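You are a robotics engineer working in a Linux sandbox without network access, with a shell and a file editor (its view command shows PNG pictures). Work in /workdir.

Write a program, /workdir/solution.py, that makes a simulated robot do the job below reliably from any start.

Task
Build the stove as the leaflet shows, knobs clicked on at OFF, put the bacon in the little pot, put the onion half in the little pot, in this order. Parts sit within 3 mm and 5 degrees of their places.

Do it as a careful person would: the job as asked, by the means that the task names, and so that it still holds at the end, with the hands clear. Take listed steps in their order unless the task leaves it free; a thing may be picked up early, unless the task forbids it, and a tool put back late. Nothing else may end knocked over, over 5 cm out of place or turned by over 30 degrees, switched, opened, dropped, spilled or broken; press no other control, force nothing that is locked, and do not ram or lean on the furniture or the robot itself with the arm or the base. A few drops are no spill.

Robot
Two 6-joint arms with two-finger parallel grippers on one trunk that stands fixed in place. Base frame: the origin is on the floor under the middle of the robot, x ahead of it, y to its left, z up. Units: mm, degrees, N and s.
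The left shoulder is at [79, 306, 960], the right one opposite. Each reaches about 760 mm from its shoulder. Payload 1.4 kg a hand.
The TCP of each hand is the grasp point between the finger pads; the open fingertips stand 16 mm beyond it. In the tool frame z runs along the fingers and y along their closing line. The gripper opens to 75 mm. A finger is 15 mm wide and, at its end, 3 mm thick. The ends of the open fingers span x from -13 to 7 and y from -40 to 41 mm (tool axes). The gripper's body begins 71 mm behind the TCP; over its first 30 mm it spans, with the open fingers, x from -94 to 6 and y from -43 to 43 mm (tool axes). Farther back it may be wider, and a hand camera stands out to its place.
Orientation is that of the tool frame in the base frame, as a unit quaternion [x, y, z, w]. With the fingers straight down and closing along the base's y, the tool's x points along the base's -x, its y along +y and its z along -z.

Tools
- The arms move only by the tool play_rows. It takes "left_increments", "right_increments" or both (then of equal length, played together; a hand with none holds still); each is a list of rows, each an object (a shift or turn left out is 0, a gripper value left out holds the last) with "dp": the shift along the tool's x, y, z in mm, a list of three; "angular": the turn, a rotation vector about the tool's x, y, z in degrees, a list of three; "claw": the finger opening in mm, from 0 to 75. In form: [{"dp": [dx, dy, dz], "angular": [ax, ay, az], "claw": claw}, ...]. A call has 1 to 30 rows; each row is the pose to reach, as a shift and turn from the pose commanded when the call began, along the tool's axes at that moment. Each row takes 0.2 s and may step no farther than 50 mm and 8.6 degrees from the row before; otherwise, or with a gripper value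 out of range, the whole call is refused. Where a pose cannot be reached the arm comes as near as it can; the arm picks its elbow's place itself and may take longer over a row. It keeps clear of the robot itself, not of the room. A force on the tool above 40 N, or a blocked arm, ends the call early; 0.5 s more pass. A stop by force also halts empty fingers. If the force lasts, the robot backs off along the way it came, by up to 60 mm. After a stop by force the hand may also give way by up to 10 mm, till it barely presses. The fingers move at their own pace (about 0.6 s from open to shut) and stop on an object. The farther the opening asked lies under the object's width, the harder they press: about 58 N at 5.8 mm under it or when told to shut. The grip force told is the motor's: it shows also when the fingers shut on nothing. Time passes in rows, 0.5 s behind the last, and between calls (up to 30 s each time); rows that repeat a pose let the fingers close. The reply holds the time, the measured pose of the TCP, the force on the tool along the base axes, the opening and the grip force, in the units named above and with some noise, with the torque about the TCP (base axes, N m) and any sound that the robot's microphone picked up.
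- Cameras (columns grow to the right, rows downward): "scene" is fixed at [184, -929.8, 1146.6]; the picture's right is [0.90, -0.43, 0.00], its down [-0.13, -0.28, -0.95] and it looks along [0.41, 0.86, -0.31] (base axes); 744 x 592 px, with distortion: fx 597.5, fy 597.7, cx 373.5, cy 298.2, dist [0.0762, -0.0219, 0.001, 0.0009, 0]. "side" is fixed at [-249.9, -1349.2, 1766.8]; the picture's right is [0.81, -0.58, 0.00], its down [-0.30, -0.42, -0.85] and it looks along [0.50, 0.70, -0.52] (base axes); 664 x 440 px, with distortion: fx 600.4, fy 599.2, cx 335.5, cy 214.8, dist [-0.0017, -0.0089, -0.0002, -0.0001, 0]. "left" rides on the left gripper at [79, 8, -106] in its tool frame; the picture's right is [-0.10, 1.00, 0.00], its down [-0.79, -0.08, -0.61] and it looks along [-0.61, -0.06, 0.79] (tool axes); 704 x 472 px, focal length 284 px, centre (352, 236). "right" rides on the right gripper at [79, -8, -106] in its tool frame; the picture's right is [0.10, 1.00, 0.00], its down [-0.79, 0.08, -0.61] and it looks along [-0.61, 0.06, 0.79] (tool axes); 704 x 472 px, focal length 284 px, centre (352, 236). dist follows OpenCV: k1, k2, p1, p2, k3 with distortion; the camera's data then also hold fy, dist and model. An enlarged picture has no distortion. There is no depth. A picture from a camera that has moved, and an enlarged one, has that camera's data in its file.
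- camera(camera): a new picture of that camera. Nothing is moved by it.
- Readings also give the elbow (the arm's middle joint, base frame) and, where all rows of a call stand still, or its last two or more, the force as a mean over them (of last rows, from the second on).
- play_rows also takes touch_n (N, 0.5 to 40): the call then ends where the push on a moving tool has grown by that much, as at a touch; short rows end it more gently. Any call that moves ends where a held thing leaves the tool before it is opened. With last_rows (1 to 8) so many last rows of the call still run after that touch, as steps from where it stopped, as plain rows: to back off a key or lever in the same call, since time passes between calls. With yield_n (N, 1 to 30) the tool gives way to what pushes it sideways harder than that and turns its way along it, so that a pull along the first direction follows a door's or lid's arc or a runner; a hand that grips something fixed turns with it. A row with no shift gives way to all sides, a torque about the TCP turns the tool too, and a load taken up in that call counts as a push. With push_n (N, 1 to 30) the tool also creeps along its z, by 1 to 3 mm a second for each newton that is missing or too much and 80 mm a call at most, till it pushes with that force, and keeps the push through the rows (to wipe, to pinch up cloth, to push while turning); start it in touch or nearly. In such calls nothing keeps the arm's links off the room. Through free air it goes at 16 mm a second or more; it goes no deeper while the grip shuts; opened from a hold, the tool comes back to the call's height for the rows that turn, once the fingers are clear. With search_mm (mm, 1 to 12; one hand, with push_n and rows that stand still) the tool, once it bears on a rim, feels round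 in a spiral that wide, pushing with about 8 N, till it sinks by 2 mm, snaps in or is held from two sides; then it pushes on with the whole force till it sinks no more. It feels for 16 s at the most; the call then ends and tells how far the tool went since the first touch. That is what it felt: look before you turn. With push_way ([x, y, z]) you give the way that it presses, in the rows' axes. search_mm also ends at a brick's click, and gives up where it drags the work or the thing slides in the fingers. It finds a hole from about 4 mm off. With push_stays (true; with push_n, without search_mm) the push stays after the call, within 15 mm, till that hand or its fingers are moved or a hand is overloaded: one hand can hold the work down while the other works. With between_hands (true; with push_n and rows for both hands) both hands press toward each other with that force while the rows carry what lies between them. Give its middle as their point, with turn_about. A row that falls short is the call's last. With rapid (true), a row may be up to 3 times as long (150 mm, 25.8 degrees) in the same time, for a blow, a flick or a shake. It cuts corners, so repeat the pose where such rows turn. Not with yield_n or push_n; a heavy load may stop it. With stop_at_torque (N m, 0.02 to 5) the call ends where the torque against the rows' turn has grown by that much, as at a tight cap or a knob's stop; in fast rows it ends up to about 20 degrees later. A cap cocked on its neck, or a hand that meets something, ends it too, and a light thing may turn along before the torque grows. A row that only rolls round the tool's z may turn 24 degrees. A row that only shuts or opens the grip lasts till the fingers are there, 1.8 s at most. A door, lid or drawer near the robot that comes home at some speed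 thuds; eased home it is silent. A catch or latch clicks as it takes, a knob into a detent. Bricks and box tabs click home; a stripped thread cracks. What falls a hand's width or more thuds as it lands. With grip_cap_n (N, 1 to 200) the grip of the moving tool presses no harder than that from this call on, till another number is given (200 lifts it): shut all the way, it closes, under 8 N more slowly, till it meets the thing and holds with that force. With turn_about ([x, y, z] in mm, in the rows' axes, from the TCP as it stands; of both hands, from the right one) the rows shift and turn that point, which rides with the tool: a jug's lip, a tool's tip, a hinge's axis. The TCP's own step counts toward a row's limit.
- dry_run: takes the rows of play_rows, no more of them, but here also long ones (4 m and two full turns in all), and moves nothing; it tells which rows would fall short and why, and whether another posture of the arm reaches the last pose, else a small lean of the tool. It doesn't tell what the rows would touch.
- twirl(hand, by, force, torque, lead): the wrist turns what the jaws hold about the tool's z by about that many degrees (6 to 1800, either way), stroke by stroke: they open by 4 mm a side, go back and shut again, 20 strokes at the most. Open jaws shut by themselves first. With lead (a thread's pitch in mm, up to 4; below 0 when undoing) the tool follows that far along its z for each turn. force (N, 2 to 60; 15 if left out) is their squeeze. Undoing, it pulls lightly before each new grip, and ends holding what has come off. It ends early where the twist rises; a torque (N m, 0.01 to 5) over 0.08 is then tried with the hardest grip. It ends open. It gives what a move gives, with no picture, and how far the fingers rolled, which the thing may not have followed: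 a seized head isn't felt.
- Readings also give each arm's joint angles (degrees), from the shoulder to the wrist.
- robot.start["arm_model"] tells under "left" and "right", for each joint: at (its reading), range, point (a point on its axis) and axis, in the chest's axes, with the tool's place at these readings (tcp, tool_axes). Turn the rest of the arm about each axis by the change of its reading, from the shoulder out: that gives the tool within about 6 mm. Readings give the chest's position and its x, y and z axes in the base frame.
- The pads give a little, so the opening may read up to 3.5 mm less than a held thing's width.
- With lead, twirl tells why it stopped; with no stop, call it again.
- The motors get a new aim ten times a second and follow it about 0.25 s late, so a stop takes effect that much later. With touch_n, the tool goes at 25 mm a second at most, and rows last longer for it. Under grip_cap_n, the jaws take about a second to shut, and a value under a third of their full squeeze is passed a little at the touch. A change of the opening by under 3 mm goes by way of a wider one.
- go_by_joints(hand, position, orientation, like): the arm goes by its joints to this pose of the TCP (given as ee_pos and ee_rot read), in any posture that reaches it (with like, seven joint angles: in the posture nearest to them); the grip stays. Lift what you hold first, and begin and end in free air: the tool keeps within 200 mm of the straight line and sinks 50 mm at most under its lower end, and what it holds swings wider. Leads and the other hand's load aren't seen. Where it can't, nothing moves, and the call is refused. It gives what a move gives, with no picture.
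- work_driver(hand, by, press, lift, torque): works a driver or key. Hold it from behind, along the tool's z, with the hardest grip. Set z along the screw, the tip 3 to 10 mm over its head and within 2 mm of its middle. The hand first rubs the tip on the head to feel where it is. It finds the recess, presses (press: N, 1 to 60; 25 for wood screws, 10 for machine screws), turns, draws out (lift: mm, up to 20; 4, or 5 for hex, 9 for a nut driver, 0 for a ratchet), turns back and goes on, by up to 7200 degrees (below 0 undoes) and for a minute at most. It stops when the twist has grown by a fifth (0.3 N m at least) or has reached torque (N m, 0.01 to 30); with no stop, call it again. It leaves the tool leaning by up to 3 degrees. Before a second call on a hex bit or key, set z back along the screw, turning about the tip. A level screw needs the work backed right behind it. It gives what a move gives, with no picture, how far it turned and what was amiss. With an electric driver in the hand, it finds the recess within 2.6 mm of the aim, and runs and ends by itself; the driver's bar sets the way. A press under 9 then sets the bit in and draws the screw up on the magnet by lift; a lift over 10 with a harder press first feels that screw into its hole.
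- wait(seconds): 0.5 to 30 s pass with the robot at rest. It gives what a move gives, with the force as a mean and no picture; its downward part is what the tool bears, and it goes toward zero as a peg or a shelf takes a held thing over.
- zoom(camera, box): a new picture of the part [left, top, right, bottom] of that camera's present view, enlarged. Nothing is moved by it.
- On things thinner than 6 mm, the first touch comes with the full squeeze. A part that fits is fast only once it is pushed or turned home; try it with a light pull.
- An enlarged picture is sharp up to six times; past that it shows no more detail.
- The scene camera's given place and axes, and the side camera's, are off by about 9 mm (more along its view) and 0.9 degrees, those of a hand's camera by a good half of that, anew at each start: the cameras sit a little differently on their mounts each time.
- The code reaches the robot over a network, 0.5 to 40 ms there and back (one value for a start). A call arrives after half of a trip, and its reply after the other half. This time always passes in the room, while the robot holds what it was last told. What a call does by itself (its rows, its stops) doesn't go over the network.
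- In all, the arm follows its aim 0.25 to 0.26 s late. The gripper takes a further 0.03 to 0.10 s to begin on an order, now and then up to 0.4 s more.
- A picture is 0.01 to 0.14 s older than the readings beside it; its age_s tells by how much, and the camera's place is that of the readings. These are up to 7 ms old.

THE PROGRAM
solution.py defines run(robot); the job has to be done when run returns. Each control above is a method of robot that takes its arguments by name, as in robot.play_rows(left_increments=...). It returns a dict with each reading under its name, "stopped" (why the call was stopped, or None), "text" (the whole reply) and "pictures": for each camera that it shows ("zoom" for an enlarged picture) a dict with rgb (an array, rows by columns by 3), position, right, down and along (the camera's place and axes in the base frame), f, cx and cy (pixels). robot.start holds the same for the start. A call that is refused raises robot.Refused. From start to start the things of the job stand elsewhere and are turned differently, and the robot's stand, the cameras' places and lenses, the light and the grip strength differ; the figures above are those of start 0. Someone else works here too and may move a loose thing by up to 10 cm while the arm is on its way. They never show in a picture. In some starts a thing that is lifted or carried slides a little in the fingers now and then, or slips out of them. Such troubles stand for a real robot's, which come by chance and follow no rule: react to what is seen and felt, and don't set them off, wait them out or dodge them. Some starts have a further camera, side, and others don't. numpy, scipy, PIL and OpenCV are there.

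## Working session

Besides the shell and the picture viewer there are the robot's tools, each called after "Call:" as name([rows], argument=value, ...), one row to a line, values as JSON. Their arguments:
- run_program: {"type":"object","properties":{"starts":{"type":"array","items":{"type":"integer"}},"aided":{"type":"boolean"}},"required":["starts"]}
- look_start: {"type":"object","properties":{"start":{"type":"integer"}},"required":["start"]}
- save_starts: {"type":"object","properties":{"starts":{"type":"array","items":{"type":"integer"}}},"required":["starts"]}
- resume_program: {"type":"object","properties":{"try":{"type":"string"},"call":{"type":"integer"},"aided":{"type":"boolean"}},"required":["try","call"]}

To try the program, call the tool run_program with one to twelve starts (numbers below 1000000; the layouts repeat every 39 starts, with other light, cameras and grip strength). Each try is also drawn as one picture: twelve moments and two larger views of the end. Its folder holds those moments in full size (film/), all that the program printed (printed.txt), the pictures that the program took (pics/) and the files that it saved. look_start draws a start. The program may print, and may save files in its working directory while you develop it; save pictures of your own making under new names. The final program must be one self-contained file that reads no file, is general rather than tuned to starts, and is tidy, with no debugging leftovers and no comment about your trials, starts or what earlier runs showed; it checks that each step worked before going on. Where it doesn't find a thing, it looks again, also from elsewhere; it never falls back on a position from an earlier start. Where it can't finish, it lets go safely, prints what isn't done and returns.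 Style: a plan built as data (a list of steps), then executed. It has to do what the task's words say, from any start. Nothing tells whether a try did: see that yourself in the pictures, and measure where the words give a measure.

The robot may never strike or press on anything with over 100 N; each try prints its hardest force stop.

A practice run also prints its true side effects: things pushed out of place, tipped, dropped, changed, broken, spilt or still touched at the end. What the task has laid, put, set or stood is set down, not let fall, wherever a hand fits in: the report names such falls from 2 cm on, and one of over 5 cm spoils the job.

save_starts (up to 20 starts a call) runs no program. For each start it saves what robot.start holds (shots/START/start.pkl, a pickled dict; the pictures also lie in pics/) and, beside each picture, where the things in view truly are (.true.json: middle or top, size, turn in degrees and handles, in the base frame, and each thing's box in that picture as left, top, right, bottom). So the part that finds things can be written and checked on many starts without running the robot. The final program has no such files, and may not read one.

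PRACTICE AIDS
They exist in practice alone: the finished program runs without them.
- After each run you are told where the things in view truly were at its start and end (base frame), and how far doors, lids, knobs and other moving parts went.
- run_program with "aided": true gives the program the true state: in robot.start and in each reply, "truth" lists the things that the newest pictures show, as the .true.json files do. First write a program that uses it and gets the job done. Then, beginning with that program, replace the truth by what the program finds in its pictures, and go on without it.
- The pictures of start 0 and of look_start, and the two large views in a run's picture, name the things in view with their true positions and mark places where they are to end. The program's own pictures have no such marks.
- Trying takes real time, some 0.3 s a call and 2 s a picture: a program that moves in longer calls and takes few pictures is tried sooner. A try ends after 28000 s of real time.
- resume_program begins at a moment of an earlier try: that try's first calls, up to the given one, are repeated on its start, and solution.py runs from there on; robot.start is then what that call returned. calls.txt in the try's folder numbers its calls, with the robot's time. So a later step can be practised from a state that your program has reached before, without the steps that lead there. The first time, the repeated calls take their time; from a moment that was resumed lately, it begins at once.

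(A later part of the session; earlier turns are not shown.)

```bash
cd /workdir; cat src/80_actions.py
```

```text
# ---------------------------------------------------------------- doing the work

# Stances of a hand: azimuth (outward) and distance from its shoulder, height, tilt and twist.
PARKED = (35, 250, 1000, 0, 0)
LOOKOUTS = ((12, 225, 1000, -8, 0), (12, 380, 1020, 3, 0), (-35, 400, 1020, 5, 0), (-35, 235, 1000, -8, 0))
MORE_LOOKOUTS = ((28, 300, 990, -5, -25), (-10, 310, 960, -5, 0), (-55, 330, 980, 0, 20))
FAST, STEADY, SLOW = 45, 18, 7
TRIES = 9

# Blur makes a part look smaller, and so farther away: by this share of its distance for each mm that a pixel spans.
SEEMING_DEPTH = 0.0055

# The pot is measured mostly by its rim, which looks so many mm nearer and higher than it is.
POT_SEEMS_NEARER, POT_SEEMS_HIGHER = 1.65, 2.0

# The wrist gives way as a part touches down: tilts of the hand, and how far (mm) the part ends ahead of its aim.
OVERSHOOT, POT_OVERSHOOT = ((25, 50), (0.0, 1.1)), ((20, 35, 44, 52), (0.5, 1.4, 0.9, -0.6))

# Where a part is aimed, outward and sideways of its place, each time that it has not found its guide.
PROBES = ((0, 0, 0), (0, 0, 0), (-1.6, 0, 0), (1.8, 0, 0), (0, 1.8, 0), (0, -1.8, 0), (-3.0, 0, 0))


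class Builder:
    """Looks at the table and moves the parts, one arm at a time."""

    def __init__(self, robot):
        self.calibration = Calibration()
        self.arms = [Arm(robot, hand, self.calibration) for hand in SIDES]
        self.scene = Scene(self.calibration)
        self.working, self.aim, self.last_seen, self.stove_lost = self.arms[0], None, None, False
        self.ruled_out, self.given_up, self.begun, self.troubled = [], [], None, False

    # -- moving

    def travel(self, arm, goal, **options):
        """Lift the hand, take it over whatever stands in its way, and bring it down to a pose."""
        self.use(arm)
        start, points, routes = arm.tool, hand_points(OPEN), []
        if arm.held:
            underside = np.vstack([circle(arm.held.kind.radius, 0, 24), circle(arm.held.kind.radius / 2, 0)])
            points = np.vstack([points, np.c_[carry(arm.grip, underside), np.zeros(len(underside))]])
        blocks = self.scene.blocks(arm.held)
        for height in max(start[2, 3] + 15, goal[2, 3]) + np.arange(0, 200, 15):
            up, down = arm.straight(start, 0, height - start[2, 3]), arm.straight(goal, height - goal[2, 3], 0)
            across = np.array([arm.pose_of(joints) for joints in np.linspace(up[-1], down[0], 30)])
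            crowded = ((25 - gaps(blocks, across, points, enough=25.0).min(1)) ** 2).sum()
            routes.append((crowded + height / 3, up, down))
            if crowded < 5:
                break
        _, up, down = min(routes, key=lambda route: route[0])
        arm.trim = np.zeros(6)
        arm.glide((up[1:], STEADY), (down[:1], FAST), (down[1:], STEADY), **options)

    def stand(self, arm, azimuth, distance, height, *more):
        """Take the open hand to a stance, or as much higher as it takes to keep clear."""
        if not self.scene.boards:
            self.use(arm)
            return arm.glide(([arm.stance(azimuth, distance, height, *more)], FAST), rest=2)
        tools = np.array([arm.pose_of(arm.stance(azimuth, distance, height + up, *more)) for up in range(0, 106, 15)])
        free = gaps(self.scene.blocks(), tools, hand_points(OPEN), enough=20.0).min(0)
        return self.travel(arm, tools[np.argmax(free)], rest=2, claw=OPEN)

    def use(self, arm):
        """Make room for this arm by parking the other one."""
        if self.working is not arm:
            self.stand(self.working, *PARKED)
        self.working = arm

    # -- looking

    def look_round(self, arm, stances):
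        views = []
        for stance in stances:
            self.stand(arm, *stance)
            views.append(arm.look())
        return views

    def look_down(self, arm, point, height, short=15, tilt=5, twist=0, size=None):
        """A view from a hand at that height above a point, and short of it."""
        way = (point - shoulder(arm.side))[:2]
        azimuth, distance = arm.side * heading(way) - twist / 5, max(length(way) - short, 235)
        self.stand(arm, azimuth, distance, point[2] + height, tilt, twist, point)
        return arm.look(point, size)

    def sight_stove(self, view):
        """Correct the calibration by the stove as the view shows it; give the fit."""
        fit = fit_stove(self.scene, view)
        debug_note("   stove", fit.score, fit.count, difference(fit.frame, self.scene.stove))  #DBG
        if fit.score > GOOD_FIT:
            self.calibration.absorb(view, fit)
        return fit

    def track_stove(self, view):
        """Sight the stove while at work on it. If it is in plain view but does not fit, it has been moved."""
        fit = self.sight_stove(view)
        if fit.count > 250 and fit.score < NO_FIT:
            self.stove_lost = True
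            raise Trouble("the stove is not where it was")

    def regain_stove(self):
        """Look for the stove round its last place."""
        self.calibration.put_stove(self.scene.stove)
        self.calibrate(self.working, [])
        if self.calibration.covariance[0, 0] > 50 ** 2:
            self.use(next(arm for arm in self.arms if arm is not self.working))
            raise Trouble("the stove does not show")
        self.stove_lost = False

    def discover_stove(self, arm):
        """Look round for the stove, wherever it stands; give the views."""
        views, found = [], []
        for stances in (LOOKOUTS, MORE_LOOKOUTS):
            views += self.look_round(arm, stances)
            found += [(find_stove(view), view) for view in views[len(found):]]
            fit, view = max(found, key=lambda pair: (pair[0].score - 0.3) * pair[0].count)
            if fit.score > GOOD_FIT and fit.count > 300:
                self.calibration.put_stove(fit.frame)
                self.calibration.absorb(view, fit)
                return views
        raise Trouble(f"the {arm.hand} camera does not show the stove")

    def calibrate(self, arm, views):
        """Look at the stove from three sides, and take in the other views of it as well; give all views."""
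        close = []
        for how in ((190, 60, 10, 0), (140, 70, 10, 35), (140, 120, 25, -35)):
            close.append(self.look_down(arm, self.scene.stove[:3, 3], *how))
            self.sight_stove(close[-1])
        for view in views:
            self.calibration.moved(arm.side, math.inf)
            self.sight_stove(arm.place(view))
        return views + close

    def survey(self):
        """Find the stove, the boards and the parts."""
        for arm in self.arms:
            arm.anchor(arm.stance(*PARKED))
        self.scene.loose = []
        left, right = self.arms
        views = self.calibrate(left, self.discover_stove(left))
        views += self.calibrate(right, self.look_round(right, LOOKOUTS))
        boards = []
        for arm in self.arms:
            fit = find_board(self.scene, [view.arm.place(view) for view in views], arm.side)
            if fit.score < POOR_FIT:
                views += self.look_round(arm, MORE_LOOKOUTS)
                fit = find_board(self.scene, views, arm.side)
            boards.append(fit.frame)
            debug_note("board", fit.score, fit.frame[:3, 3] - self.scene.stove[:3, 3])  #DBG
        self.scene.boards = boards
        self.take_stock(views)
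        self.search(MORE_LOOKOUTS)
        debug_note("survey", self.calibration.state[:4], [(t.kind.name, t.frame[:3, 3]) for t in self.scene.loose])  #DBG
        return True

    def examine(self, kinds, place):
        """Go and look whether a part of these kinds lies at a place; give the score and the part."""
        arm = min(self.arms, key=lambda arm: length(place - shoulder(arm.side)) - 60 * (arm is self.working))
        view = self.look_down(arm, place, 115, size=2 * kinds[0].radius + 80)
        score, thing = identify(self.scene, [view], kinds, place, closely=True)
        debug_fit("examine", view, thing.kind, Fit(thing.frame, score, 0, None), pose(None, place), [])  #DBG
        return score * (length((thing.frame[:3, 3] - place)[:2]) < 32), thing

    def take_stock(self, views):
        """Search the views for all parts whose places are not known, and look closely at what is in doubt."""
        def times_in(records, thing):
            return sum(name == thing.kind.name and length(there - thing.frame[:3, 3]) < 25 for name, there in records)

        def worth(candidate):
            match, score, thing = candidate
            return match + 2 * score - 0.45 * times_in(self.given_up, thing) - 9 * times_in(self.ruled_out, thing)

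        scene = self.scene
        for kinds, _ in PARTS:
            name = kinds[0].name
            for candidate in sorted(find_parts(scene, views, kinds) if scene.lacking(name) else (), key=worth)[::-1]:
                match, score, thing = candidate
                place = thing.frame[:3, 3]
                if not scene.lacking(name) or scene.taken(thing.kind, thing.frame) or worth(candidate) < 0.8:
                    continue
                if score < (GOOD_FIT if match > 0.7 else GOOD_FIT + 0.1):
                    score, thing = self.examine(kinds, place)
                if score > GOOD_FIT and not scene.taken(thing.kind, thing.frame):
                    scene.loose.append(thing)
                else:
                    self.ruled_out.append((name, place))

    def search(self, *rounds):
        """While parts are lacking, look for them: where one was last seen, then from the rounds of stances."""
        place, self.last_seen = self.last_seen, None
        if place is not None and self.scene.lacking():
            self.take_stock([self.look_down(self.working, place, 190, short) for short in (70, -30)])
        for stances, arm in itertools.product(rounds, sorted(self.arms, key=lambda arm: arm is not self.working)):
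            if self.scene.lacking():
                self.take_stock(self.look_round(arm, stances))
        self.ruled_out = []

    def forget(self, thing):
        """Count a part as lacking, to be looked for round its last place."""
        self.scene.loose.remove(thing)
        self.given_up.append((thing.kind.name, thing.frame[:3, 3]))
        self.last_seen, self.aim = self.scene.grounded(thing.frame[None, :2, 3])[0], None

    def inspect(self, arm, thing):
        """Measure a loose part from close by."""
        kind, scene, place = thing.kind, self.scene, thing.frame[:3, 3]
        view = arm.look(carry(thing.frame, UP * kind.height / 2), 2 * kind.radius + 60)
        others = [(STOVE, scene.stove), *scene.bodies(thing)]
        fit = fit_part(scene, [view], kind, [thing.frame, *scene.rests(kind, place, yaw_of(thing.frame))], 12, others)
        if fit.score < GOOD_FIT + 0.15:
            free = fit_near(view, kind, thing.frame, spread(4, 5), others, [thing.frame], 25)
            turned = fit_any_turn(scene, [view], kind, place, 25, others)
            fit = fit_askew(view, kind, best_fit([fit, turned, free._replace(score=free.score - 0.06)]), others)
        for other in ways_of_lying(kind):
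            if other is not thing.kind and fit.score < GOOD_FIT + 0.15:
                turned = fit_askew(view, other, fit_any_turn(scene, [view], other, place, 25, others), others)
                kind, fit = (other, turned) if turned.score > fit.score + 0.03 else (kind, fit)
        if kind is POT:
            fit = fit_handles([view], fit, others, thing.frame)
        debug_fit("inspect", view, kind, fit, thing.frame, others)  #DBG
        if fit.score < GOOD_FIT:
            self.forget(thing)
            raise Trouble(f"the {kind.name} is not where it was")
        thing.kind, thing.frame = kind, levelled(fit.frame) if lean_of(fit.frame) < 2 else fit.frame

    def measure_grip(self, view):
        """Find how the held part sits in the hand."""
        arm = view.arm
        fit = fit_in_hand(view, arm.held.kind, arm.tool, arm.grip)
        debug_fit("in hand", view, arm.held.kind, fit, arm.tool @ arm.grip, [], arm.tool)  #DBG
        if fit.score < GOOD_FIT:
            raise Trouble(f"the {arm.held.kind.name} does not show in the hand as it was taken")
        arm.grip = inverse(arm.tool) @ fit.frame

    def measure_seat(self, view, thing, landing):
        """Measure a part that should sit at landing; give how far it is off, or None if it does not show there."""
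        kind, scene = thing.kind, self.scene
        place, others = scene.stove @ landing, [(STOVE, scene.stove), *scene.bodies(thing)]
        tries = [place @ pose(rot_z(yaw)) for yaw in ((0, -8, 8) if kind.period else (0,))]
        fit = fit_near(view, kind, place, spread(2.5, (3, 3, 4)), others, tries, 15)
        if kind is POT:
            fit = fit_handles([view], fit, others)
        debug_fit("check", view, kind, fit, place, others, scene.stove)  #DBG
        if fit.score < GOOD_FIT:
            return None
        sight = fit.frame[:3, 3] - view.frame[:3, 3]
        error = sight * length(sight) / view.f * SEEMING_DEPTH
        if kind is POT:
            level, sunk = sight * [1, 1, 0], place[2, 3] + POT_SEEMS_HIGHER - fit.frame[2, 3]
            error = level * sunk / -sight[2] - POT_SEEMS_NEARER * unit(level)
        thing.frame = shift(*-error) @ fit.frame
        off = difference(inverse(scene.stove) @ thing.frame, landing)
        return np.r_[off[:5], wrap(off[5], kind.period) if kind.period else 0.0]

    # -- handling

    def approach(self, things, step):
        """Bring a hand over the part that is easiest to take to its place, and plan its carry from a close look."""
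        seen = None
        for inertia in (3, 3, 7, 12, 18):
            legs = [(leg_for(self.scene, self.arms, thing, step, inertia), thing) for thing in things]
            leg, thing = min(legs, key=lambda pair: pair[0].cost)
            debug_note(" leg", thing.kind.name, leg.arm.hand, leg.cost, "tilt", 180 - lean_of(leg.hold), "final", leg.final, leg.arm.joints_for(thing.frame @ leg.hold), leg.arm.joints_for(self.scene.stove @ leg.landing @ leg.hold))  #DBG
            if leg.cost > UNSAFE_COST:
                self.forget(thing)
                raise Trouble(f"the {thing.kind.name} cannot be carried to its place from where it seems to be")
            things, self.aim = [thing], thing.frame @ leg.hold
            hover = shift(z=HOVER) @ self.aim
            off = difference(hover, leg.arm.tool)
            if seen is leg.arm and length(off[:3]) < 25 and length(off[3:]) < 25:
                return thing, leg
            roomy = gaps(ROBOT_BLOCKS, hover[None], hand_points(OPEN)).min() > 8
            self.travel(leg.arm, hover, claw=OPEN if roomy else leg.width + 2 * FINGER_GAP)
            self.inspect(leg.arm, thing)
            seen = leg.arm
        raise Trouble(f"no hold on the {thing.kind.name} was found")

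    def take(self, thing, leg):
        """Close the fingers on a part.

        A flat one is taken as deep as can be, as little of it meets the pads. A deep hold on the pot may be less exact.
        """
        arm, kind, tool = leg.arm, thing.kind, thing.frame @ leg.hold
        claw = opening(self.scene.blocks(thing), tool, leg.width)
        leeway = 2.8 if kind is POT and leg.hold[2, 3] < POT.height - 6 else 1.4
        tool = shift(z=-1.0 if kind.height < 20 else 0.0) @ tool
        way = arm.straight(tool, 30, 0, way_in(tool))
        arm.glide((way[:1], STEADY), (way[1:], SLOW), claw=claw, grip_cap_n=FIRM)
        for corrections in range(3):
            miss = difference(arm.tool, tool)
            debug_note("   take miss", miss)  #DBG
            if length(miss[:2]) < leeway + 0.4 and abs(miss[2] - 0.2) < leeway or miss[2] > 6 and corrections:
                break
            arm.correct(arm.aimed(np.zeros(3), tool[:3, 3]))
        miss = difference(arm.tool, tool)
        if max(length(miss[:2]), abs(miss[2])) > leeway + 3.4:
            raise Trouble(f"the fingers did not get round the {kind.name}")
        arm.play([arm.order], claw=0, grip_cap_n=kind.squeeze)
        debug_note("   gripped", arm.width, leg.width, arm.reply[arm.hand + "_finger_force"], difference(arm.tool, tool))  #DBG
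        if not 0.78 * leg.width < arm.width < leg.width + 4.5:
            raise Trouble(f"the fingers did not close on the {kind.name}")
        arm.held, arm.grip, arm.heard = thing, inverse(arm.tool) @ thing.frame, ""
        arm.grip[1, 3] = inverse(leg.hold)[1, 3]

    def lower(self, arm, landing, entry):
        """Line the held part up over its guide and let it down; give how far it stays off its landing."""
        aim, shoulder_only = max(entry - 2.5, 0), np.eye(6)[1]
        first = arm.nearly(shift(z=aim) @ landing @ inverse(arm.grip))
        rise = shoulder_only / jacobian(arm.side, first, landing[:3, 3])[2, 1]
        arm.glide(([first + rise * (entry - aim + 7 if entry else 12)], SLOW))
        for _ in range(4):
            first = arm.aimed(arm.grip[:3, 3], landing[:3, 3] + aim * UP)
            debug_note("   line up", first - arm.joints)  #DBG
            if np.abs(first - arm.joints)[3:].max() < 0.2:
                break
            arm.correct(np.where(shoulder_only, arm.joints, first))
        first = np.where(shoulder_only, first, arm.joints)
        if not entry:
            arm.correct(first + 6 * rise)
        depths, near = ((aim + 2, aim + 6), 1.2) if entry else ((1, 4), 1.8)
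        if arm.held.kind.name in FOOD:
            depths, near = ((aim - 3, aim + 1, aim + 5), 2.5) if entry else (depths, 5.0)
        misses = []
        for depth in depths:
            way = arm.straight(arm.pose_of(first), 0, -depth) if aim > 5 else [first, first - rise * depth]
            arm.glide((way[-1:] if misses else way, 0.6 * SLOW))
            misses.append(difference(arm.tool @ arm.grip, landing))
            debug_note("   lowered", misses[-1], arm.reply[arm.hand + "_wrist_force"])  #DBG
            if misses[-1][2] < near:
                break
        return np.r_[misses[0][:2], misses[-1][2]]

    def press(self, arm):
        """Push the held knob down, harder and harder, till it clicks."""
        seated = arm.joints
        for push in (6, 9, 11):
            if "snap" not in arm.heard:
                arm.follow([seated], push=push)
                debug_note("   push", push, difference(arm.tool, arm.pose_of(seated)), arm.reply[arm.hand + "_wrist_force"])  #DBG
        if "snap" not in arm.heard:
            raise Trouble("the knob did not click")

    def target_of(self, leg):
        """The pose at which the held part is aimed, against its overshoot.

        The pot is also aimed against what it was off after the same hold before.
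        """
        thing, landing = leg.arm.held, eased_landing(self.scene, leg)
        tool = landing @ inverse(leg.arm.grip)
        tilt, ahead = -math.degrees(math.asin(tool[2, 0])), unit((tool[:3, 2] - tool[:3, 0]) * [1, 1, 0])
        if thing.kind is not POT or not leg.final:
            return shift(*-ahead * np.interp(tilt, *OVERSHOOT)) @ landing
        before = [off for hand, off in thing.misses if length(difference(hand, tool)[3:]) < 14 and length(off) < 6]
        return shift(*-ahead * np.interp(tilt, *POT_OVERSHOOT) - 0.6 * sum(before)) @ landing

    def set_down(self, leg):
        """Carry the held part to its landing and let it go there, at last where it has gone down farthest."""
        arm, scene, kind = leg.arm, self.scene, leg.arm.held.kind
        self.aim = scene.stove @ leg.landing @ leg.hold
        self.travel(arm, scene.stove @ leg.landing @ shift(z=leg.entry + 22) @ inverse(arm.grip))
        miss, outward = np.zeros(3), rot_z(heading(self.aim[:3, 3] - shoulder(arm.side)))
        tried = []
        for probe in (*PROBES[:None if leg.entry else 2], None):
            view = arm.look()
            self.measure_grip(view)
            self.track_stove(view)
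            aside = outward @ (probe or min(tried)[1]) - 0.6 * miss * [1, 1, 0]
            miss = self.lower(arm, shift(*aside) @ self.target_of(leg), leg.entry)
            on_guide = miss[2] > max(3.0, leg.entry / 2) and leg.entry > 0
            off_centre = length((aside + miss)[:2]) > 1.3 and kind is POT and leg.final
            if miss[2] < 7 and not (probe and (on_guide or off_centre)):
                break
            tried.append((miss[2], probe))
            arm.glide((arm.straight(arm.tool, 0, leg.entry + 22 - miss[2]), STEADY))
        else:
            raise Trouble(f"the {kind.name} does not go down on its place")
        if kind is KNOB and leg.final:
            self.press(arm)
        self.let_go(arm, leg.entry)

    def let_go(self, arm, entry=0.0):
        """Relax the arm, open the fingers and draw them back."""
        thing, arm.held, arm.trim = arm.held, None, np.zeros(6)
        arm.follow([arm.joints], rest=0)
        thing.frame, thing.let_go_by = arm.tool @ arm.grip, arm.tool
        arm.play([arm.order], claw=opening(self.scene.blocks(thing), arm.tool, arm.width + 1.5))
        arm.glide((arm.straight(arm.tool, 0, 20), SLOW), (arm.straight(arm.tool, 35, entry + HOVER), STEADY))

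    def check(self, arm, thing, landing, leeway=None):
        """Look at a part on the stove, from up to three sides; if it sits as it should, count it as built in.

        At first only a very good seat will do, since the measuring has its errors too.
        """
        scene, kind, offs = self.scene, thing.kind, []
        leeway = leeway or min((1.8 if kind is POT else 2.2) + 0.2 * len(thing.misses), 2.7)
        for twist in (0, 35, -35):
            if twist or kind is POT:
                view = self.look_down(arm, (scene.stove @ landing)[:3, 3], 140, 40, 5, twist, 300)
            else:
                view = arm.look()
            self.track_stove(view)
            if (off := self.measure_seat(view, thing, landing)) is not None:
                offs.append(off)
                off = np.mean(offs[-2:], 0)
                aside = max(length(off[:2]), abs(off[5]) / 1.6)
                misfit = max(aside / leeway, abs(off[2]) / 2.7, length(off[3:5]) / 3.5)
                if kind is KNOB or misfit < (0.7 if len(offs) == 1 and twist >= 0 else 1):
                    return scene.build_in(thing, nudged(landing, off * [1, 1, 0, 0, 0, 1]))
                if len(offs) > 1 and misfit > 1.5:
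                    break
        thing.misses.append((thing.let_go_by, (thing.frame - scene.stove @ landing)[:3, 3] * [1, 1, 0]))
        raise Trouble(f"the {kind.name} does not sit right")

    def check_food(self, arm, thing, landing):
        """Look into the pot for a piece of food. If it does not show there, it may show nowhere else either."""
        scene, kinds = self.scene, ways_of_lying(thing.kind)
        for twist in (0, 35, -35):
            view = self.look_down(arm, (scene.stove @ landing)[:3, 3], 140, 0, 5, twist, 300)
            self.sight_stove(view)
            place = scene.grounded((scene.stove @ landing)[None, :2, 3])[0]
            score, seen = identify(scene, [view], kinds, place, True, thing)
            debug_fit("check", view, seen.kind, Fit(seen.frame, score, 0, None), scene.stove @ landing, [])  #DBG
            if score > POOR_FIT and length((seen.frame - scene.stove @ scene.pot.frame)[:2, 3]) < POT_FLOOR_RADIUS:
                thing.kind = seen.kind
                return scene.build_in(thing, inverse(scene.stove) @ seen.frame)
        self.forget(thing)
        self.search(LOOKOUTS)
        if not scene.lacking(thing.kind.name):
            raise Trouble(f"the {thing.kind.name} lies outside the pot")
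        return scene.built.append(Thing(thing.kind, landing))

    def check_again(self, step):
        """Look whether the part of an earlier step still sits right; if not, it counts as loose again."""
        thing = next(thing for thing in self.scene.built if thing.kind.name == step.name)
        seats = [step.seat @ pose(rot_z(yaw)) for yaw in range(0, 360, thing.kind.period)]
        landing = min(seats, key=lambda seat: length(difference(seat, thing.frame)))
        self.scene.built.remove(thing)
        self.scene.loose.append(Thing(thing.kind, self.scene.stove @ thing.frame))
        self.check(self.working, self.scene.loose[-1], landing, 2.75)

    def put_back(self, arm):
        """Set the held part down where it was taken."""
        arm.glide((arm.straight(arm.tool, 0, 15), SLOW))
        self.travel(arm, shift(z=25) @ arm.held.frame @ inverse(arm.grip))
        self.lower(arm, arm.held.frame, 0.0)
        self.let_go(arm)

    def recover(self):
        """After trouble: put back what the hand still holds, draw the hand back and give it a fresh order."""
        arm = self.working
        if self.aim is not None:
            arm.shunned.append(self.aim)
        self.aim, arm.trim = None, np.zeros(6)
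        for _ in range(3):
            try:
                if arm.held and arm.width >= 2:
                    self.put_back(arm)
            except Trouble as trouble:
                print(trouble)
        if arm.held:
            arm.held.frame = arm.tool @ arm.grip
            self.forget(arm.held)
        arm.held, arm.trim = None, np.zeros(6)
        arm.play([arm.order], claw=min(arm.width + 10, OPEN))
        arm.glide((arm.straight(arm.tool, 0, 45), STEADY))
        arm.anchor(arm.motors)

    def persist(self, action, *arguments):
        """Repeat an action till it tells whether it has worked, and recover from each trouble on the way."""
        for _ in range(TRIES):
            try:
                if self.troubled:
                    self.recover()
                    self.troubled = False
                if (outcome := action(*arguments)) is not None:
                    return outcome
            except Trouble as trouble:
                print(trouble)
                debug_note("TROUBLE", trouble)  #DBG
                self.troubled = True
        return False

    def work_on(self, step):
        """Take a step of the plan one carry further; tell whether it is done, or None while it goes on."""
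        scene = self.scene
        debug_note("STEP", step.words, time.time() - DBG["t0"])  #DBG
        if step.again and any(thing.kind.name == step.name for thing in scene.built):
            self.check_again(step)
            return True
        if self.stove_lost:
            self.regain_stove()
        if self.last_seen is not None or not any(loose.kind.name == step.name for loose in scene.loose):
            self.search(LOOKOUTS, MORE_LOOKOUTS)
        things = [loose for loose in scene.loose if loose.kind.name == step.name]
        if not things:
            return False
        begun = [loose for loose in things if loose is self.begun or loose.frame[2, 3] > scene.table + 40]
        thing, leg = self.approach(begun or things, step)
        self.begun = thing
        self.take(thing, leg)
        self.set_down(leg)
        if leg.final:
            self.aim = None
            leg.arm.play([leg.arm.order], claw=OPEN)
            (self.check_food if step.seat is None else self.check)(leg.arm, thing, leg.landing)
            return True
        thing.frame = pose(rot_z(yaw_of(thing.frame)), scene.grounded(thing.frame[None, :2, 3])[0])
        return None

    def retire(self):
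        """Park the working arm."""
        self.use(None)
        return True
```

```bash
cd /workdir; cat src/30_vision_core.py dev/t_hand2.py dev/t_hand.py dev/load.py
```

```text
# ---------------------------------------------------------------- fitting shapes to pictures

class View:
    """A picture with its camera. frame is the camera's pose: x right, y down, z along the view."""

    def __init__(self, picture, frame=None, blind=None):
        self.rgb = np.ascontiguousarray(picture["rgb"])
        self.f, self.centre = picture["f"], np.array([picture["cx"], picture["cy"]])
        if picture.get("dist") is not None:
            lens = np.array([[self.f, 0, picture["cx"]], [0, picture.get("fy", self.f), picture["cy"]], [0, 0, 1]])
            ideal = np.array([[self.f, 0, picture["cx"]], [0, self.f, picture["cy"]], [0, 0, 1]])
            self.rgb = cv2.undistort(self.rgb, lens, np.asarray(picture["dist"], float), None, ideal)
        self.frame = camera_frame(picture) if frame is None else frame
        self.size = np.array(self.rgb.shape[1::-1])
        self.blind = np.zeros(self.rgb.shape[:2], np.uint8) if blind is None else blind
        self.blurred, self.colours = {}, None

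    @property
    def tones(self):
        return cv2.transform(cv2.LUT(self.rgb, np.log(np.arange(256, dtype=np.float32) + DARKNESS)), TONE_AXES.T)

    def pixels(self, points):
        """Pixels of points that are given in the camera's own axes."""
        return points[..., :2] / np.maximum(points[..., 2:], 1.0) * self.f + self.centre - HALF_PIXEL

    def project(self, points):
        return self.pixels(carry(inverse(self.frame), points))

    def shows(self, pixels, margin=2):
        inside = ((pixels >= margin) & (pixels <= self.size - 1 - margin)).all(-1)
        whole = np.clip(np.round(pixels), 0, self.size - 1).astype(int)
        return inside & (self.blind[whole[..., 1], whole[..., 0]] == 0)

    def smooth(self, sigma):
        sigma = round(2 * sigma) / 2
        if sigma not in self.blurred:
            self.blurred[sigma] = cv2.GaussianBlur(self.rgb.astype(np.float32) + DARKNESS, (0, 0), max(sigma, 0.5))
        return self.blurred[sigma]

    def contour(self, bodies, others=()):
        """The visible edges of bodies, a list of (shape, pose), in the base frame."""
        eye, rows = self.frame[:3, 3], []
        for i, (shape, frame) in enumerate(bodies):
            part = shape.contour(carry(inverse(frame), eye))
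            part[:, :9] = (part[:, :9].reshape(-1, 3) @ frame[:3, :3].T).reshape(-1, 9)
            part[:, :3] += frame[:3, 3]
            local = carry(inverse(self.frame), part[:, :3])
            part = part[(local[:, 2] > 20) & self.shows(self.pixels(local))]
            for other, place in [*bodies[:i], *bodies[i + 1:], *others]:
                back = inverse(place)
                part = part[~other.hides(carry(back, part[:, :3]), carry(back, eye))]
            rows.append(part)
        return np.vstack(rows)

    def edge_geometry(self, rows):
        """For contour rows: pixels, unit normals there, and pixels along the normal for each mm of shift."""
        local = carry(inverse(self.frame), rows[:, :3])
        sheet = np.cross(local, rows[:, 3:6] @ self.frame[:3, :3])
        sheet /= np.maximum(np.linalg.norm(sheet[:, :2], axis=1, keepdims=True), 1e-9)
        rate = (sheet * self.f / local[:, 2:]) @ self.frame[:3, :3].T
        flip = np.where((rate * rows[:, 6:9]).sum(1, keepdims=True) < 0, -1.0, 1.0)
        return self.pixels(local), sheet[:, :2] * flip, rate * flip

    def edge_strength(self, pixels, normals, step, count):
        """How much the picture changes across the normals, at count steps to either side."""
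        line = pixels[:, None] + normals[:, None] * step * np.arange(-count - 1, count + 2)[:, None]
        aside = normals[:, None, ::-1] * [1, -1] * step * 1.5
        image = self.smooth(0.7 * step)
        samples = [cv2.remap(image, (line + k * aside).astype(np.float32), None, cv2.INTER_LINEAR,
                             borderMode=cv2.BORDER_REPLICATE) for k in (-1, 0, 1)]
        mean = sum(samples) / 3
        level = 0.75 * maximum_filter(mean, (1, 9, 1))[:, 1:-1]
        across = np.linalg.norm((mean[:, 2:] - mean[:, :-2]) / level @ TONE_AXES, axis=2)
        along = np.linalg.norm((samples[2] - samples[0])[:, 1:-1] / level @ TONE_AXES, axis=2) / 1.5
        return np.maximum(across - along, 0) * self.shows(line[:, 1:-1], 1)

    def edge_peaks(self, pixels, normals, step, count):
        """Offsets (px) of the edges near each sample, and how far each is to be believed (0 to 1)."""
        g = self.edge_strength(pixels, normals, step, count + 2)
        left, mid, right = g[:, 1:-3], g[:, 2:-2], g[:, 3:-1]
        peak = (mid > left) & (mid >= right) & (left > 0) & (right > 0)
        fine = np.clip(0.5 * (left - right) / np.minimum(left - 2 * mid + right, -1e-6), -0.5, 0.5)
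        sharp = np.maximum(mid - 0.6 * np.minimum(g[:, :-4], g[:, 4:]), 0)
        belief = peak * sharp ** 2 / (sharp ** 2 + FAINT_EDGE ** 2) * (0.6 + 0.4 * np.minimum(sharp / 0.4, 1))
        return (np.arange(-count, count + 1) + fine) * step, belief


TONE_AXES = np.array([[0.58, 1.2, 0.7], [0.58, 0.0, -1.4], [0.58, -1.2, 0.7]], np.float32)
DARKNESS, FAINT_EDGE = 14, 0.045
HALF_PIXEL = 0.5


def camera_frame(picture):
    axes = np.array([picture["right"], picture["down"], picture["along"]]).T
    return pose(Rotation.from_matrix(axes).as_matrix(), picture["position"])


def spread(mm, degrees):
    """Covariance of a step from its standard deviations (numbers, or one for each axis)."""
    return np.diag(np.r_[np.broadcast_to(mm, 3), np.broadcast_to(degrees, 3)] ** 2.0)


Fit = namedtuple("Fit", "frame score count covariance")


def refine(views, bodies, frame, prior, others=(), reach=3.0, start=None):
    """Move a group of bodies, given as (shape, pose in the group), from frame onto the edges in the views.

    prior is the covariance of the step from frame; reach (mm) is how far off the edges may lie.
    """
    current = frame if start is None else start
    stiffness = np.linalg.inv(prior)
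    widths = [reach * 0.5 ** k for k in range(8) if reach * 0.5 ** k > 0.3] + [0.25]
    for width in widths:
        placed = [(shape, current @ inner) for shape, inner in bodies]
        found = []
        for view in views:
            rows = view.contour(placed, others)
            if len(rows) < 8:
                continue
            pixels, normals, rate = view.edge_geometry(rows)
            scale = np.median(np.linalg.norm(rate, axis=1))
            sigma = max(width * scale, 0.7)
            step = max(1.0, min(sigma / 2, 0.5 * scale))
            offsets, belief = view.edge_peaks(pixels, normals, step, int(3 * sigma / step) + 2)
            jacobian = np.c_[rate, np.radians(np.cross(rows[:, :3] - current[:3, 3], rate))]
            found.append((jacobian / sigma, offsets / sigma, belief, rows[:, 9]))
        if not found:
            return Fit(frame, 0.0, 0, prior)
        gone, step = difference(current, frame), np.zeros(6)
        for _ in range(6):
            normal, pull, matched = stiffness.copy(), -stiffness @ gone, 0.0
            for jacobian, offsets, belief, weights in found:
                near = belief * np.exp(-0.5 * (offsets - (jacobian @ step)[:, None]) ** 2)
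                total = near.sum(1)
                trust = weights * total / (total + 0.25) * SAMPLE_WORTH
                normal += (jacobian.T * trust) @ jacobian
                pull += jacobian.T @ (trust * (near * offsets).sum(1) / (total + 1e-9))
                matched += weights @ near.max(1)
            step = np.linalg.solve(normal, pull)
        current = nudged(current, step)
    count = sum(weights.sum() for *_, weights in found)
    return Fit(current, matched / max(count, 40), count, np.linalg.inv(normal))


SAMPLE_WORTH = 0.5


def edge_field(tones):
    """For each pixel, a vector at twice the angle of the edge there; it is 1 long at a clear edge."""
    gx, gy = (cv2.Sobel(cv2.GaussianBlur(tones, (0, 0), 0.6), cv2.CV_32F, *d, scale=0.25) for d in ((1, 0), (0, 1)))
    xx, yy, xy = (gx * gx).sum(2), (gy * gy).sum(2), (gx * gy).sum(2)
    return np.dstack([xx - yy, 2 * xy]) / (xx + yy + 0.15 ** 2)[..., None]


def slide(view, bodies, frames, reach, others=(), grain=1.0, keep=3):
    """Try each of the frames at all shifts across the view within reach (mm); give the best as (score, frame)."""
    middle = carry(inverse(view.frame), frames[0][:3, 3])
    scale = view.f / max(middle[2], 40.0)
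    cell = max(1.0, grain * scale)
    size = np.round(view.size / cell).astype(int)
    seen = cv2.resize((view.blind == 0).astype(np.float32), tuple(size), interpolation=cv2.INTER_AREA) > 0.99
    field = edge_field(cv2.resize(view.tones, tuple(size), interpolation=cv2.INTER_AREA)) * seen[..., None]
    far = int(reach * scale / cell) + 1
    field = cv2.copyMakeBorder(field.astype(np.float32), far, far, far, far, cv2.BORDER_CONSTANT)
    windows = np.lib.stride_tricks.sliding_window_view(field, (2 * far + 1, 2 * far + 1), (0, 1))
    grid = np.mgrid[-far:far + 1, -far:far + 1]
    penalty = 0.06 * (grid ** 2).sum(0) / far ** 2
    results = []
    for frame in frames:
        rows = view.contour([(shape, frame @ inner) for shape, inner in bodies], others)
        if len(rows) < 8:
            continue
        pixels, normals, _ = view.edge_geometry(rows)
        col, row = np.clip((pixels + 0.5) * size / view.size, 0, size - 1).astype(int).T
        wanted = np.c_[normals[:, 0] ** 2 - normals[:, 1] ** 2, 2 * normals[:, 0] * normals[:, 1]] * rows[:, 9:]
        scores = np.tensordot(wanted.astype(np.float32), windows[row, col], 2) / (rows[:, 9].sum() + 10) - penalty
        tops = np.argwhere(scores >= cv2.dilate(scores, np.ones((5, 5))))
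        for top in sorted(tops, key=lambda t: -scores[tuple(t)])[:keep]:
            local = carry(inverse(view.frame), frame[:3, 3])
            moved = local + np.r_[(top[::-1] - far) * cell * local[2] / view.f, 0]
            results.append((scores[tuple(top)], pose(frame[:3, :3], carry(view.frame, moved))))
    return sorted(results, key=lambda result: -result[0])[:keep]


"""first in-hand fit of each carry: fitted shift against the true one (by the next check at the same posture)"""
exec(open('/workdir/dev/load.py').read())
TN={'knob':'stove knob','alloy base':'alloy ring base','brass ring':'brass flame ring','black cover':'black flame cover','pan support':'pan support','little pot':'little pot','bacon':'bacon','onion half':'onion half'}
R=[]
for d in sorted(sum((glob.glob(f'/workdir/runs/{p}/log.pkl') for p in sys.argv[1:] if p[0]=='0'),[])):
    run=d.split('/')[-2]; L=getlog(run); F=L['fits']
    def err(f,fr):
        k=ALLK[f['kind']]; T=L['looks'][f['i']]['truth'] or []; c=carry(fr,UP*k.height/2)
        P=[t for t in T if t['name']==TN[k.name] and 'centre' in t]
        if not P: return None
        p=min(P,key=lambda t:length(np.array(t['centre'])-c)); return c-p['centre'],p['tilt']
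    for n,f in enumerate(F):
        if f['what']!='in hand' or F[n-1]['what']=='in hand': continue
        k=ALLK[f['kind']]; nxt=next((g for g in F[n+1:] if g['what']!='in hand'),None)
        if nxt is None or nxt['what']!='check' or ALLK[nxt['kind']].name!=k.name: continue
        a,b=err(f,f['frame']),err(nxt,nxt['frame'])
        if a is None or b is None: continue
        l=L['looks'][f['i']]; tool=f['view']@inverse(l['mount']); c,c0=carry(f['frame'],UP*k.height/2),carry(f['expected'],UP*k.height/2)
        los=unit(c0-f['view'][:3,3]); side=tool[:3,1]; ax=np.array([los,np.cross(los,side)]); 
        ah=unit((tool[:3,2]-tool[:3,0])*[1,1,0])
        R.append(dict(run=run,i=f['i'],kind=k.name,tilt=180-lean_of(tool),shift=ax@(c-c0),err=ax@(a[0]-b[0]),ahead=ah@(c-c0),eahead=ah@(a[0]-b[0]),rot=difference(inverse(tool)@f['frame'],inverse(tool)@f['expected'])[4],sc=f['score'],lean=lean_of(f['frame']),tl=a[1]))
pickle.dump(R,open('/tmp/hand2.pkl','wb'))
print(len(R))
for r in R:
    if length(r['shift'])>2.5 and r['kind']!='little pot': print(r['run'],r['i'],r['kind'],'t%.0f'%r['tilt'],'shift(los,perp)',r['shift'].round(1),'err',r['err'].round(1),'rot %.0f sc %.2f lean %.0f/%d'%(r['rot'],r['sc'],r['lean'],r['tl']))
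for name in TN:
    for lo,hi in ((0,30),(30,45),(45,70)):
        Q=[r['eahead'] for r in R if r['kind']==name and lo<=r['tilt']<hi and length(r['shift'])<=2.5]
        if Q: print(name,lo,hi,len(Q),'ahead err %.1f sd %.1f'%(np.mean(Q),np.std(Q)))
"""in-hand estimate against truth, in the stove's frame, along/across the hand"""
exec(open('/workdir/dev/load.py').read())
TN={0:'stove knob',1:'alloy ring base',2:'brass flame ring',3:'black flame cover',4:'pan support',5:'little pot'}
KK=[KNOB,BASE,RING,COVER,SUPPORT,POT]
run=sys.argv[1]; lo,hi=int(sys.argv[2]),int(sys.argv[3]); L=getlog(run)
print(L['fits'][0].keys(),L['looks'][0].keys())
for f in L['fits']:
    if not lo<=f['i']<=hi or f['kind'] not in TN: continue
    l=L['looks'][f['i']]; T=l['truth']; st=[t for t in T if t['name']=='table stove']
    if not st: continue
    S=pose(rot_z(st[0]['yaw']),(*st[0]['centre'][:2],792)); k=KK[f['kind']]
    c=carry(f['frame'],UP*k.height/2); c0=carry(f['expected'],UP*k.height/2)
    P=[t for t in T if t['name']==TN[f['kind']]]
    if not P: continue
    p=min(P,key=lambda t:length(np.array(t['centre'])-c))
    E=l.get('stove'); tool=f['view']@inverse(l['mount'])
    ah=unit((tool[:3,2]-tool[:3,0])*[1,1,0]); ax=np.array([ah,np.cross(UP,ah),UP])
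    est=carry(S@inverse(E),c) if E is not None else c
    print(f['i'],f['what'],k.name,'%.2f'%f['score'],'est-true',ax@(est-p['centre']),'fit-prior',ax@(c-c0),'up est',(ax@f['frame'][:3,2])[:2]*57.3,'true tilt',p['tilt'],'tool tilt %.0f'%(180-lean_of(tool)))
import glob,sys,pickle,time
from collections import Counter
sys.path[:0]=['/workdir/tools','/workdir/dev']
for _f in sorted(glob.glob('/workdir/src/*.py')):
    exec(compile(open(_f).read(),_f,'exec'))
np.set_printoptions(precision=2,suppress=True,linewidth=200)
from mont import mont
def draw(view,bodies,others=(),img=None,col=(0,255,0),k=1,r=1):
    im=cv2.resize(view.rgb[...,::-1],None,fx=k,fy=k,interpolation=cv2.INTER_CUBIC) if img is None else img
    rows=view.contour(bodies,others)
    for p in view.project(rows[:,:3]): cv2.circle(im,tuple(np.round(((p+.5)*k-.5)*16).astype(int)),int(16*r),col,-1,cv2.LINE_AA,4)
    return im
def crop(view,im,frame,rad,k=1,out=460):
    c=carry(inverse(view.frame),frame[:3,3]); p=view.pixels(c)*k; s=rad*view.f/c[2]*k
    M=np.array([[out/2/s,0,out/2-p[0]*out/2/s],[0,out/2/s,out/2-p[1]*out/2/s]])
    return cv2.warpAffine(im,M,(out,out),flags=cv2.INTER_AREA if s>out/2 else cv2.INTER_CUBIC)
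exec(open('/workdir/dev/debug.py').read())
def getlog(run):
    L=pickle.load(open(glob.glob(f'/workdir/runs/{run}/log.pkl')[0],'rb'))
    return L
def logview(L,i):
    l=L['looks'][i]; p=dict(l['pic'],rgb=cv2.imdecode(l['pic']['rgb'],1)); v=View(p,l['frame']); v.blind=gripper_mask(v,l['frame']@inverse(l['mount']),l['width']); v.angles=l['angles']; v.index=i; v.l=l; return v
class FakeRobot:
    def __init__(s,start): s.start=start
NAMES={'alloy ring base':BASE,'bacon':BACON,'black flame cover':COVER,'brass flame ring':RING,'little pot':POT,'onion half':ONION,'pan support':SUPPORT,'stove knob':KNOB}
def truth(s):
    from lay import things
    return things(s%39)
def survey_views(s,calibrated=True):
    L=getlog(f'009_start{s}'); cal=Calibration(); arms={h:Arm(FakeRobot(L['start']),h,cal) for h in SIDES}
    if calibrated:
        cal.state=L['state'].copy(); cal.covariance=L['cov'].copy(); cal.errors(1)[3]=0; cal.errors(-1)[3]=0
    V=[]
    for i,l in enumerate(L['looks']):
        v=logview(L,i); v.arm=arms[l['h']]; v.arm.place(v); V.append(v)
    return cal,arms,V
def replay_survey(run,n=14):
    """calibrate on the first n looks of a log; gives scene, views"""
    L=getlog(run); cal=Calibration(); arms={h:Arm(FakeRobot(L['start']),h,cal) for h in SIDES}; V=[]
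    for i,l in enumerate(L['looks'][:n]):
        v=logview(L,i); v.arm=arms[l['h']]; v.arm.place(v); V.append(v)
    sc=Scene(cal); found=[(find_stove(v),v) for v in V[:4]]
    fit,v=max(found,key=lambda p:(p[0].score-.3)*p[0].count); cal.put_stove(fit.frame); cal.absorb(v,fit)
    for i in (4,5,6,0,1,2,3,11,12,13,7,8,9,10):
        v=V[i]; cal.moved(v.arm.side,math.inf); v.arm.place(v); f=fit_stove(sc,v)
        if f.score>.5: cal.absorb(v,f)
    for s in (1,-1): cal.moved(s,math.inf)
    for v in V: v.arm.place(v)
    return sc,V
```

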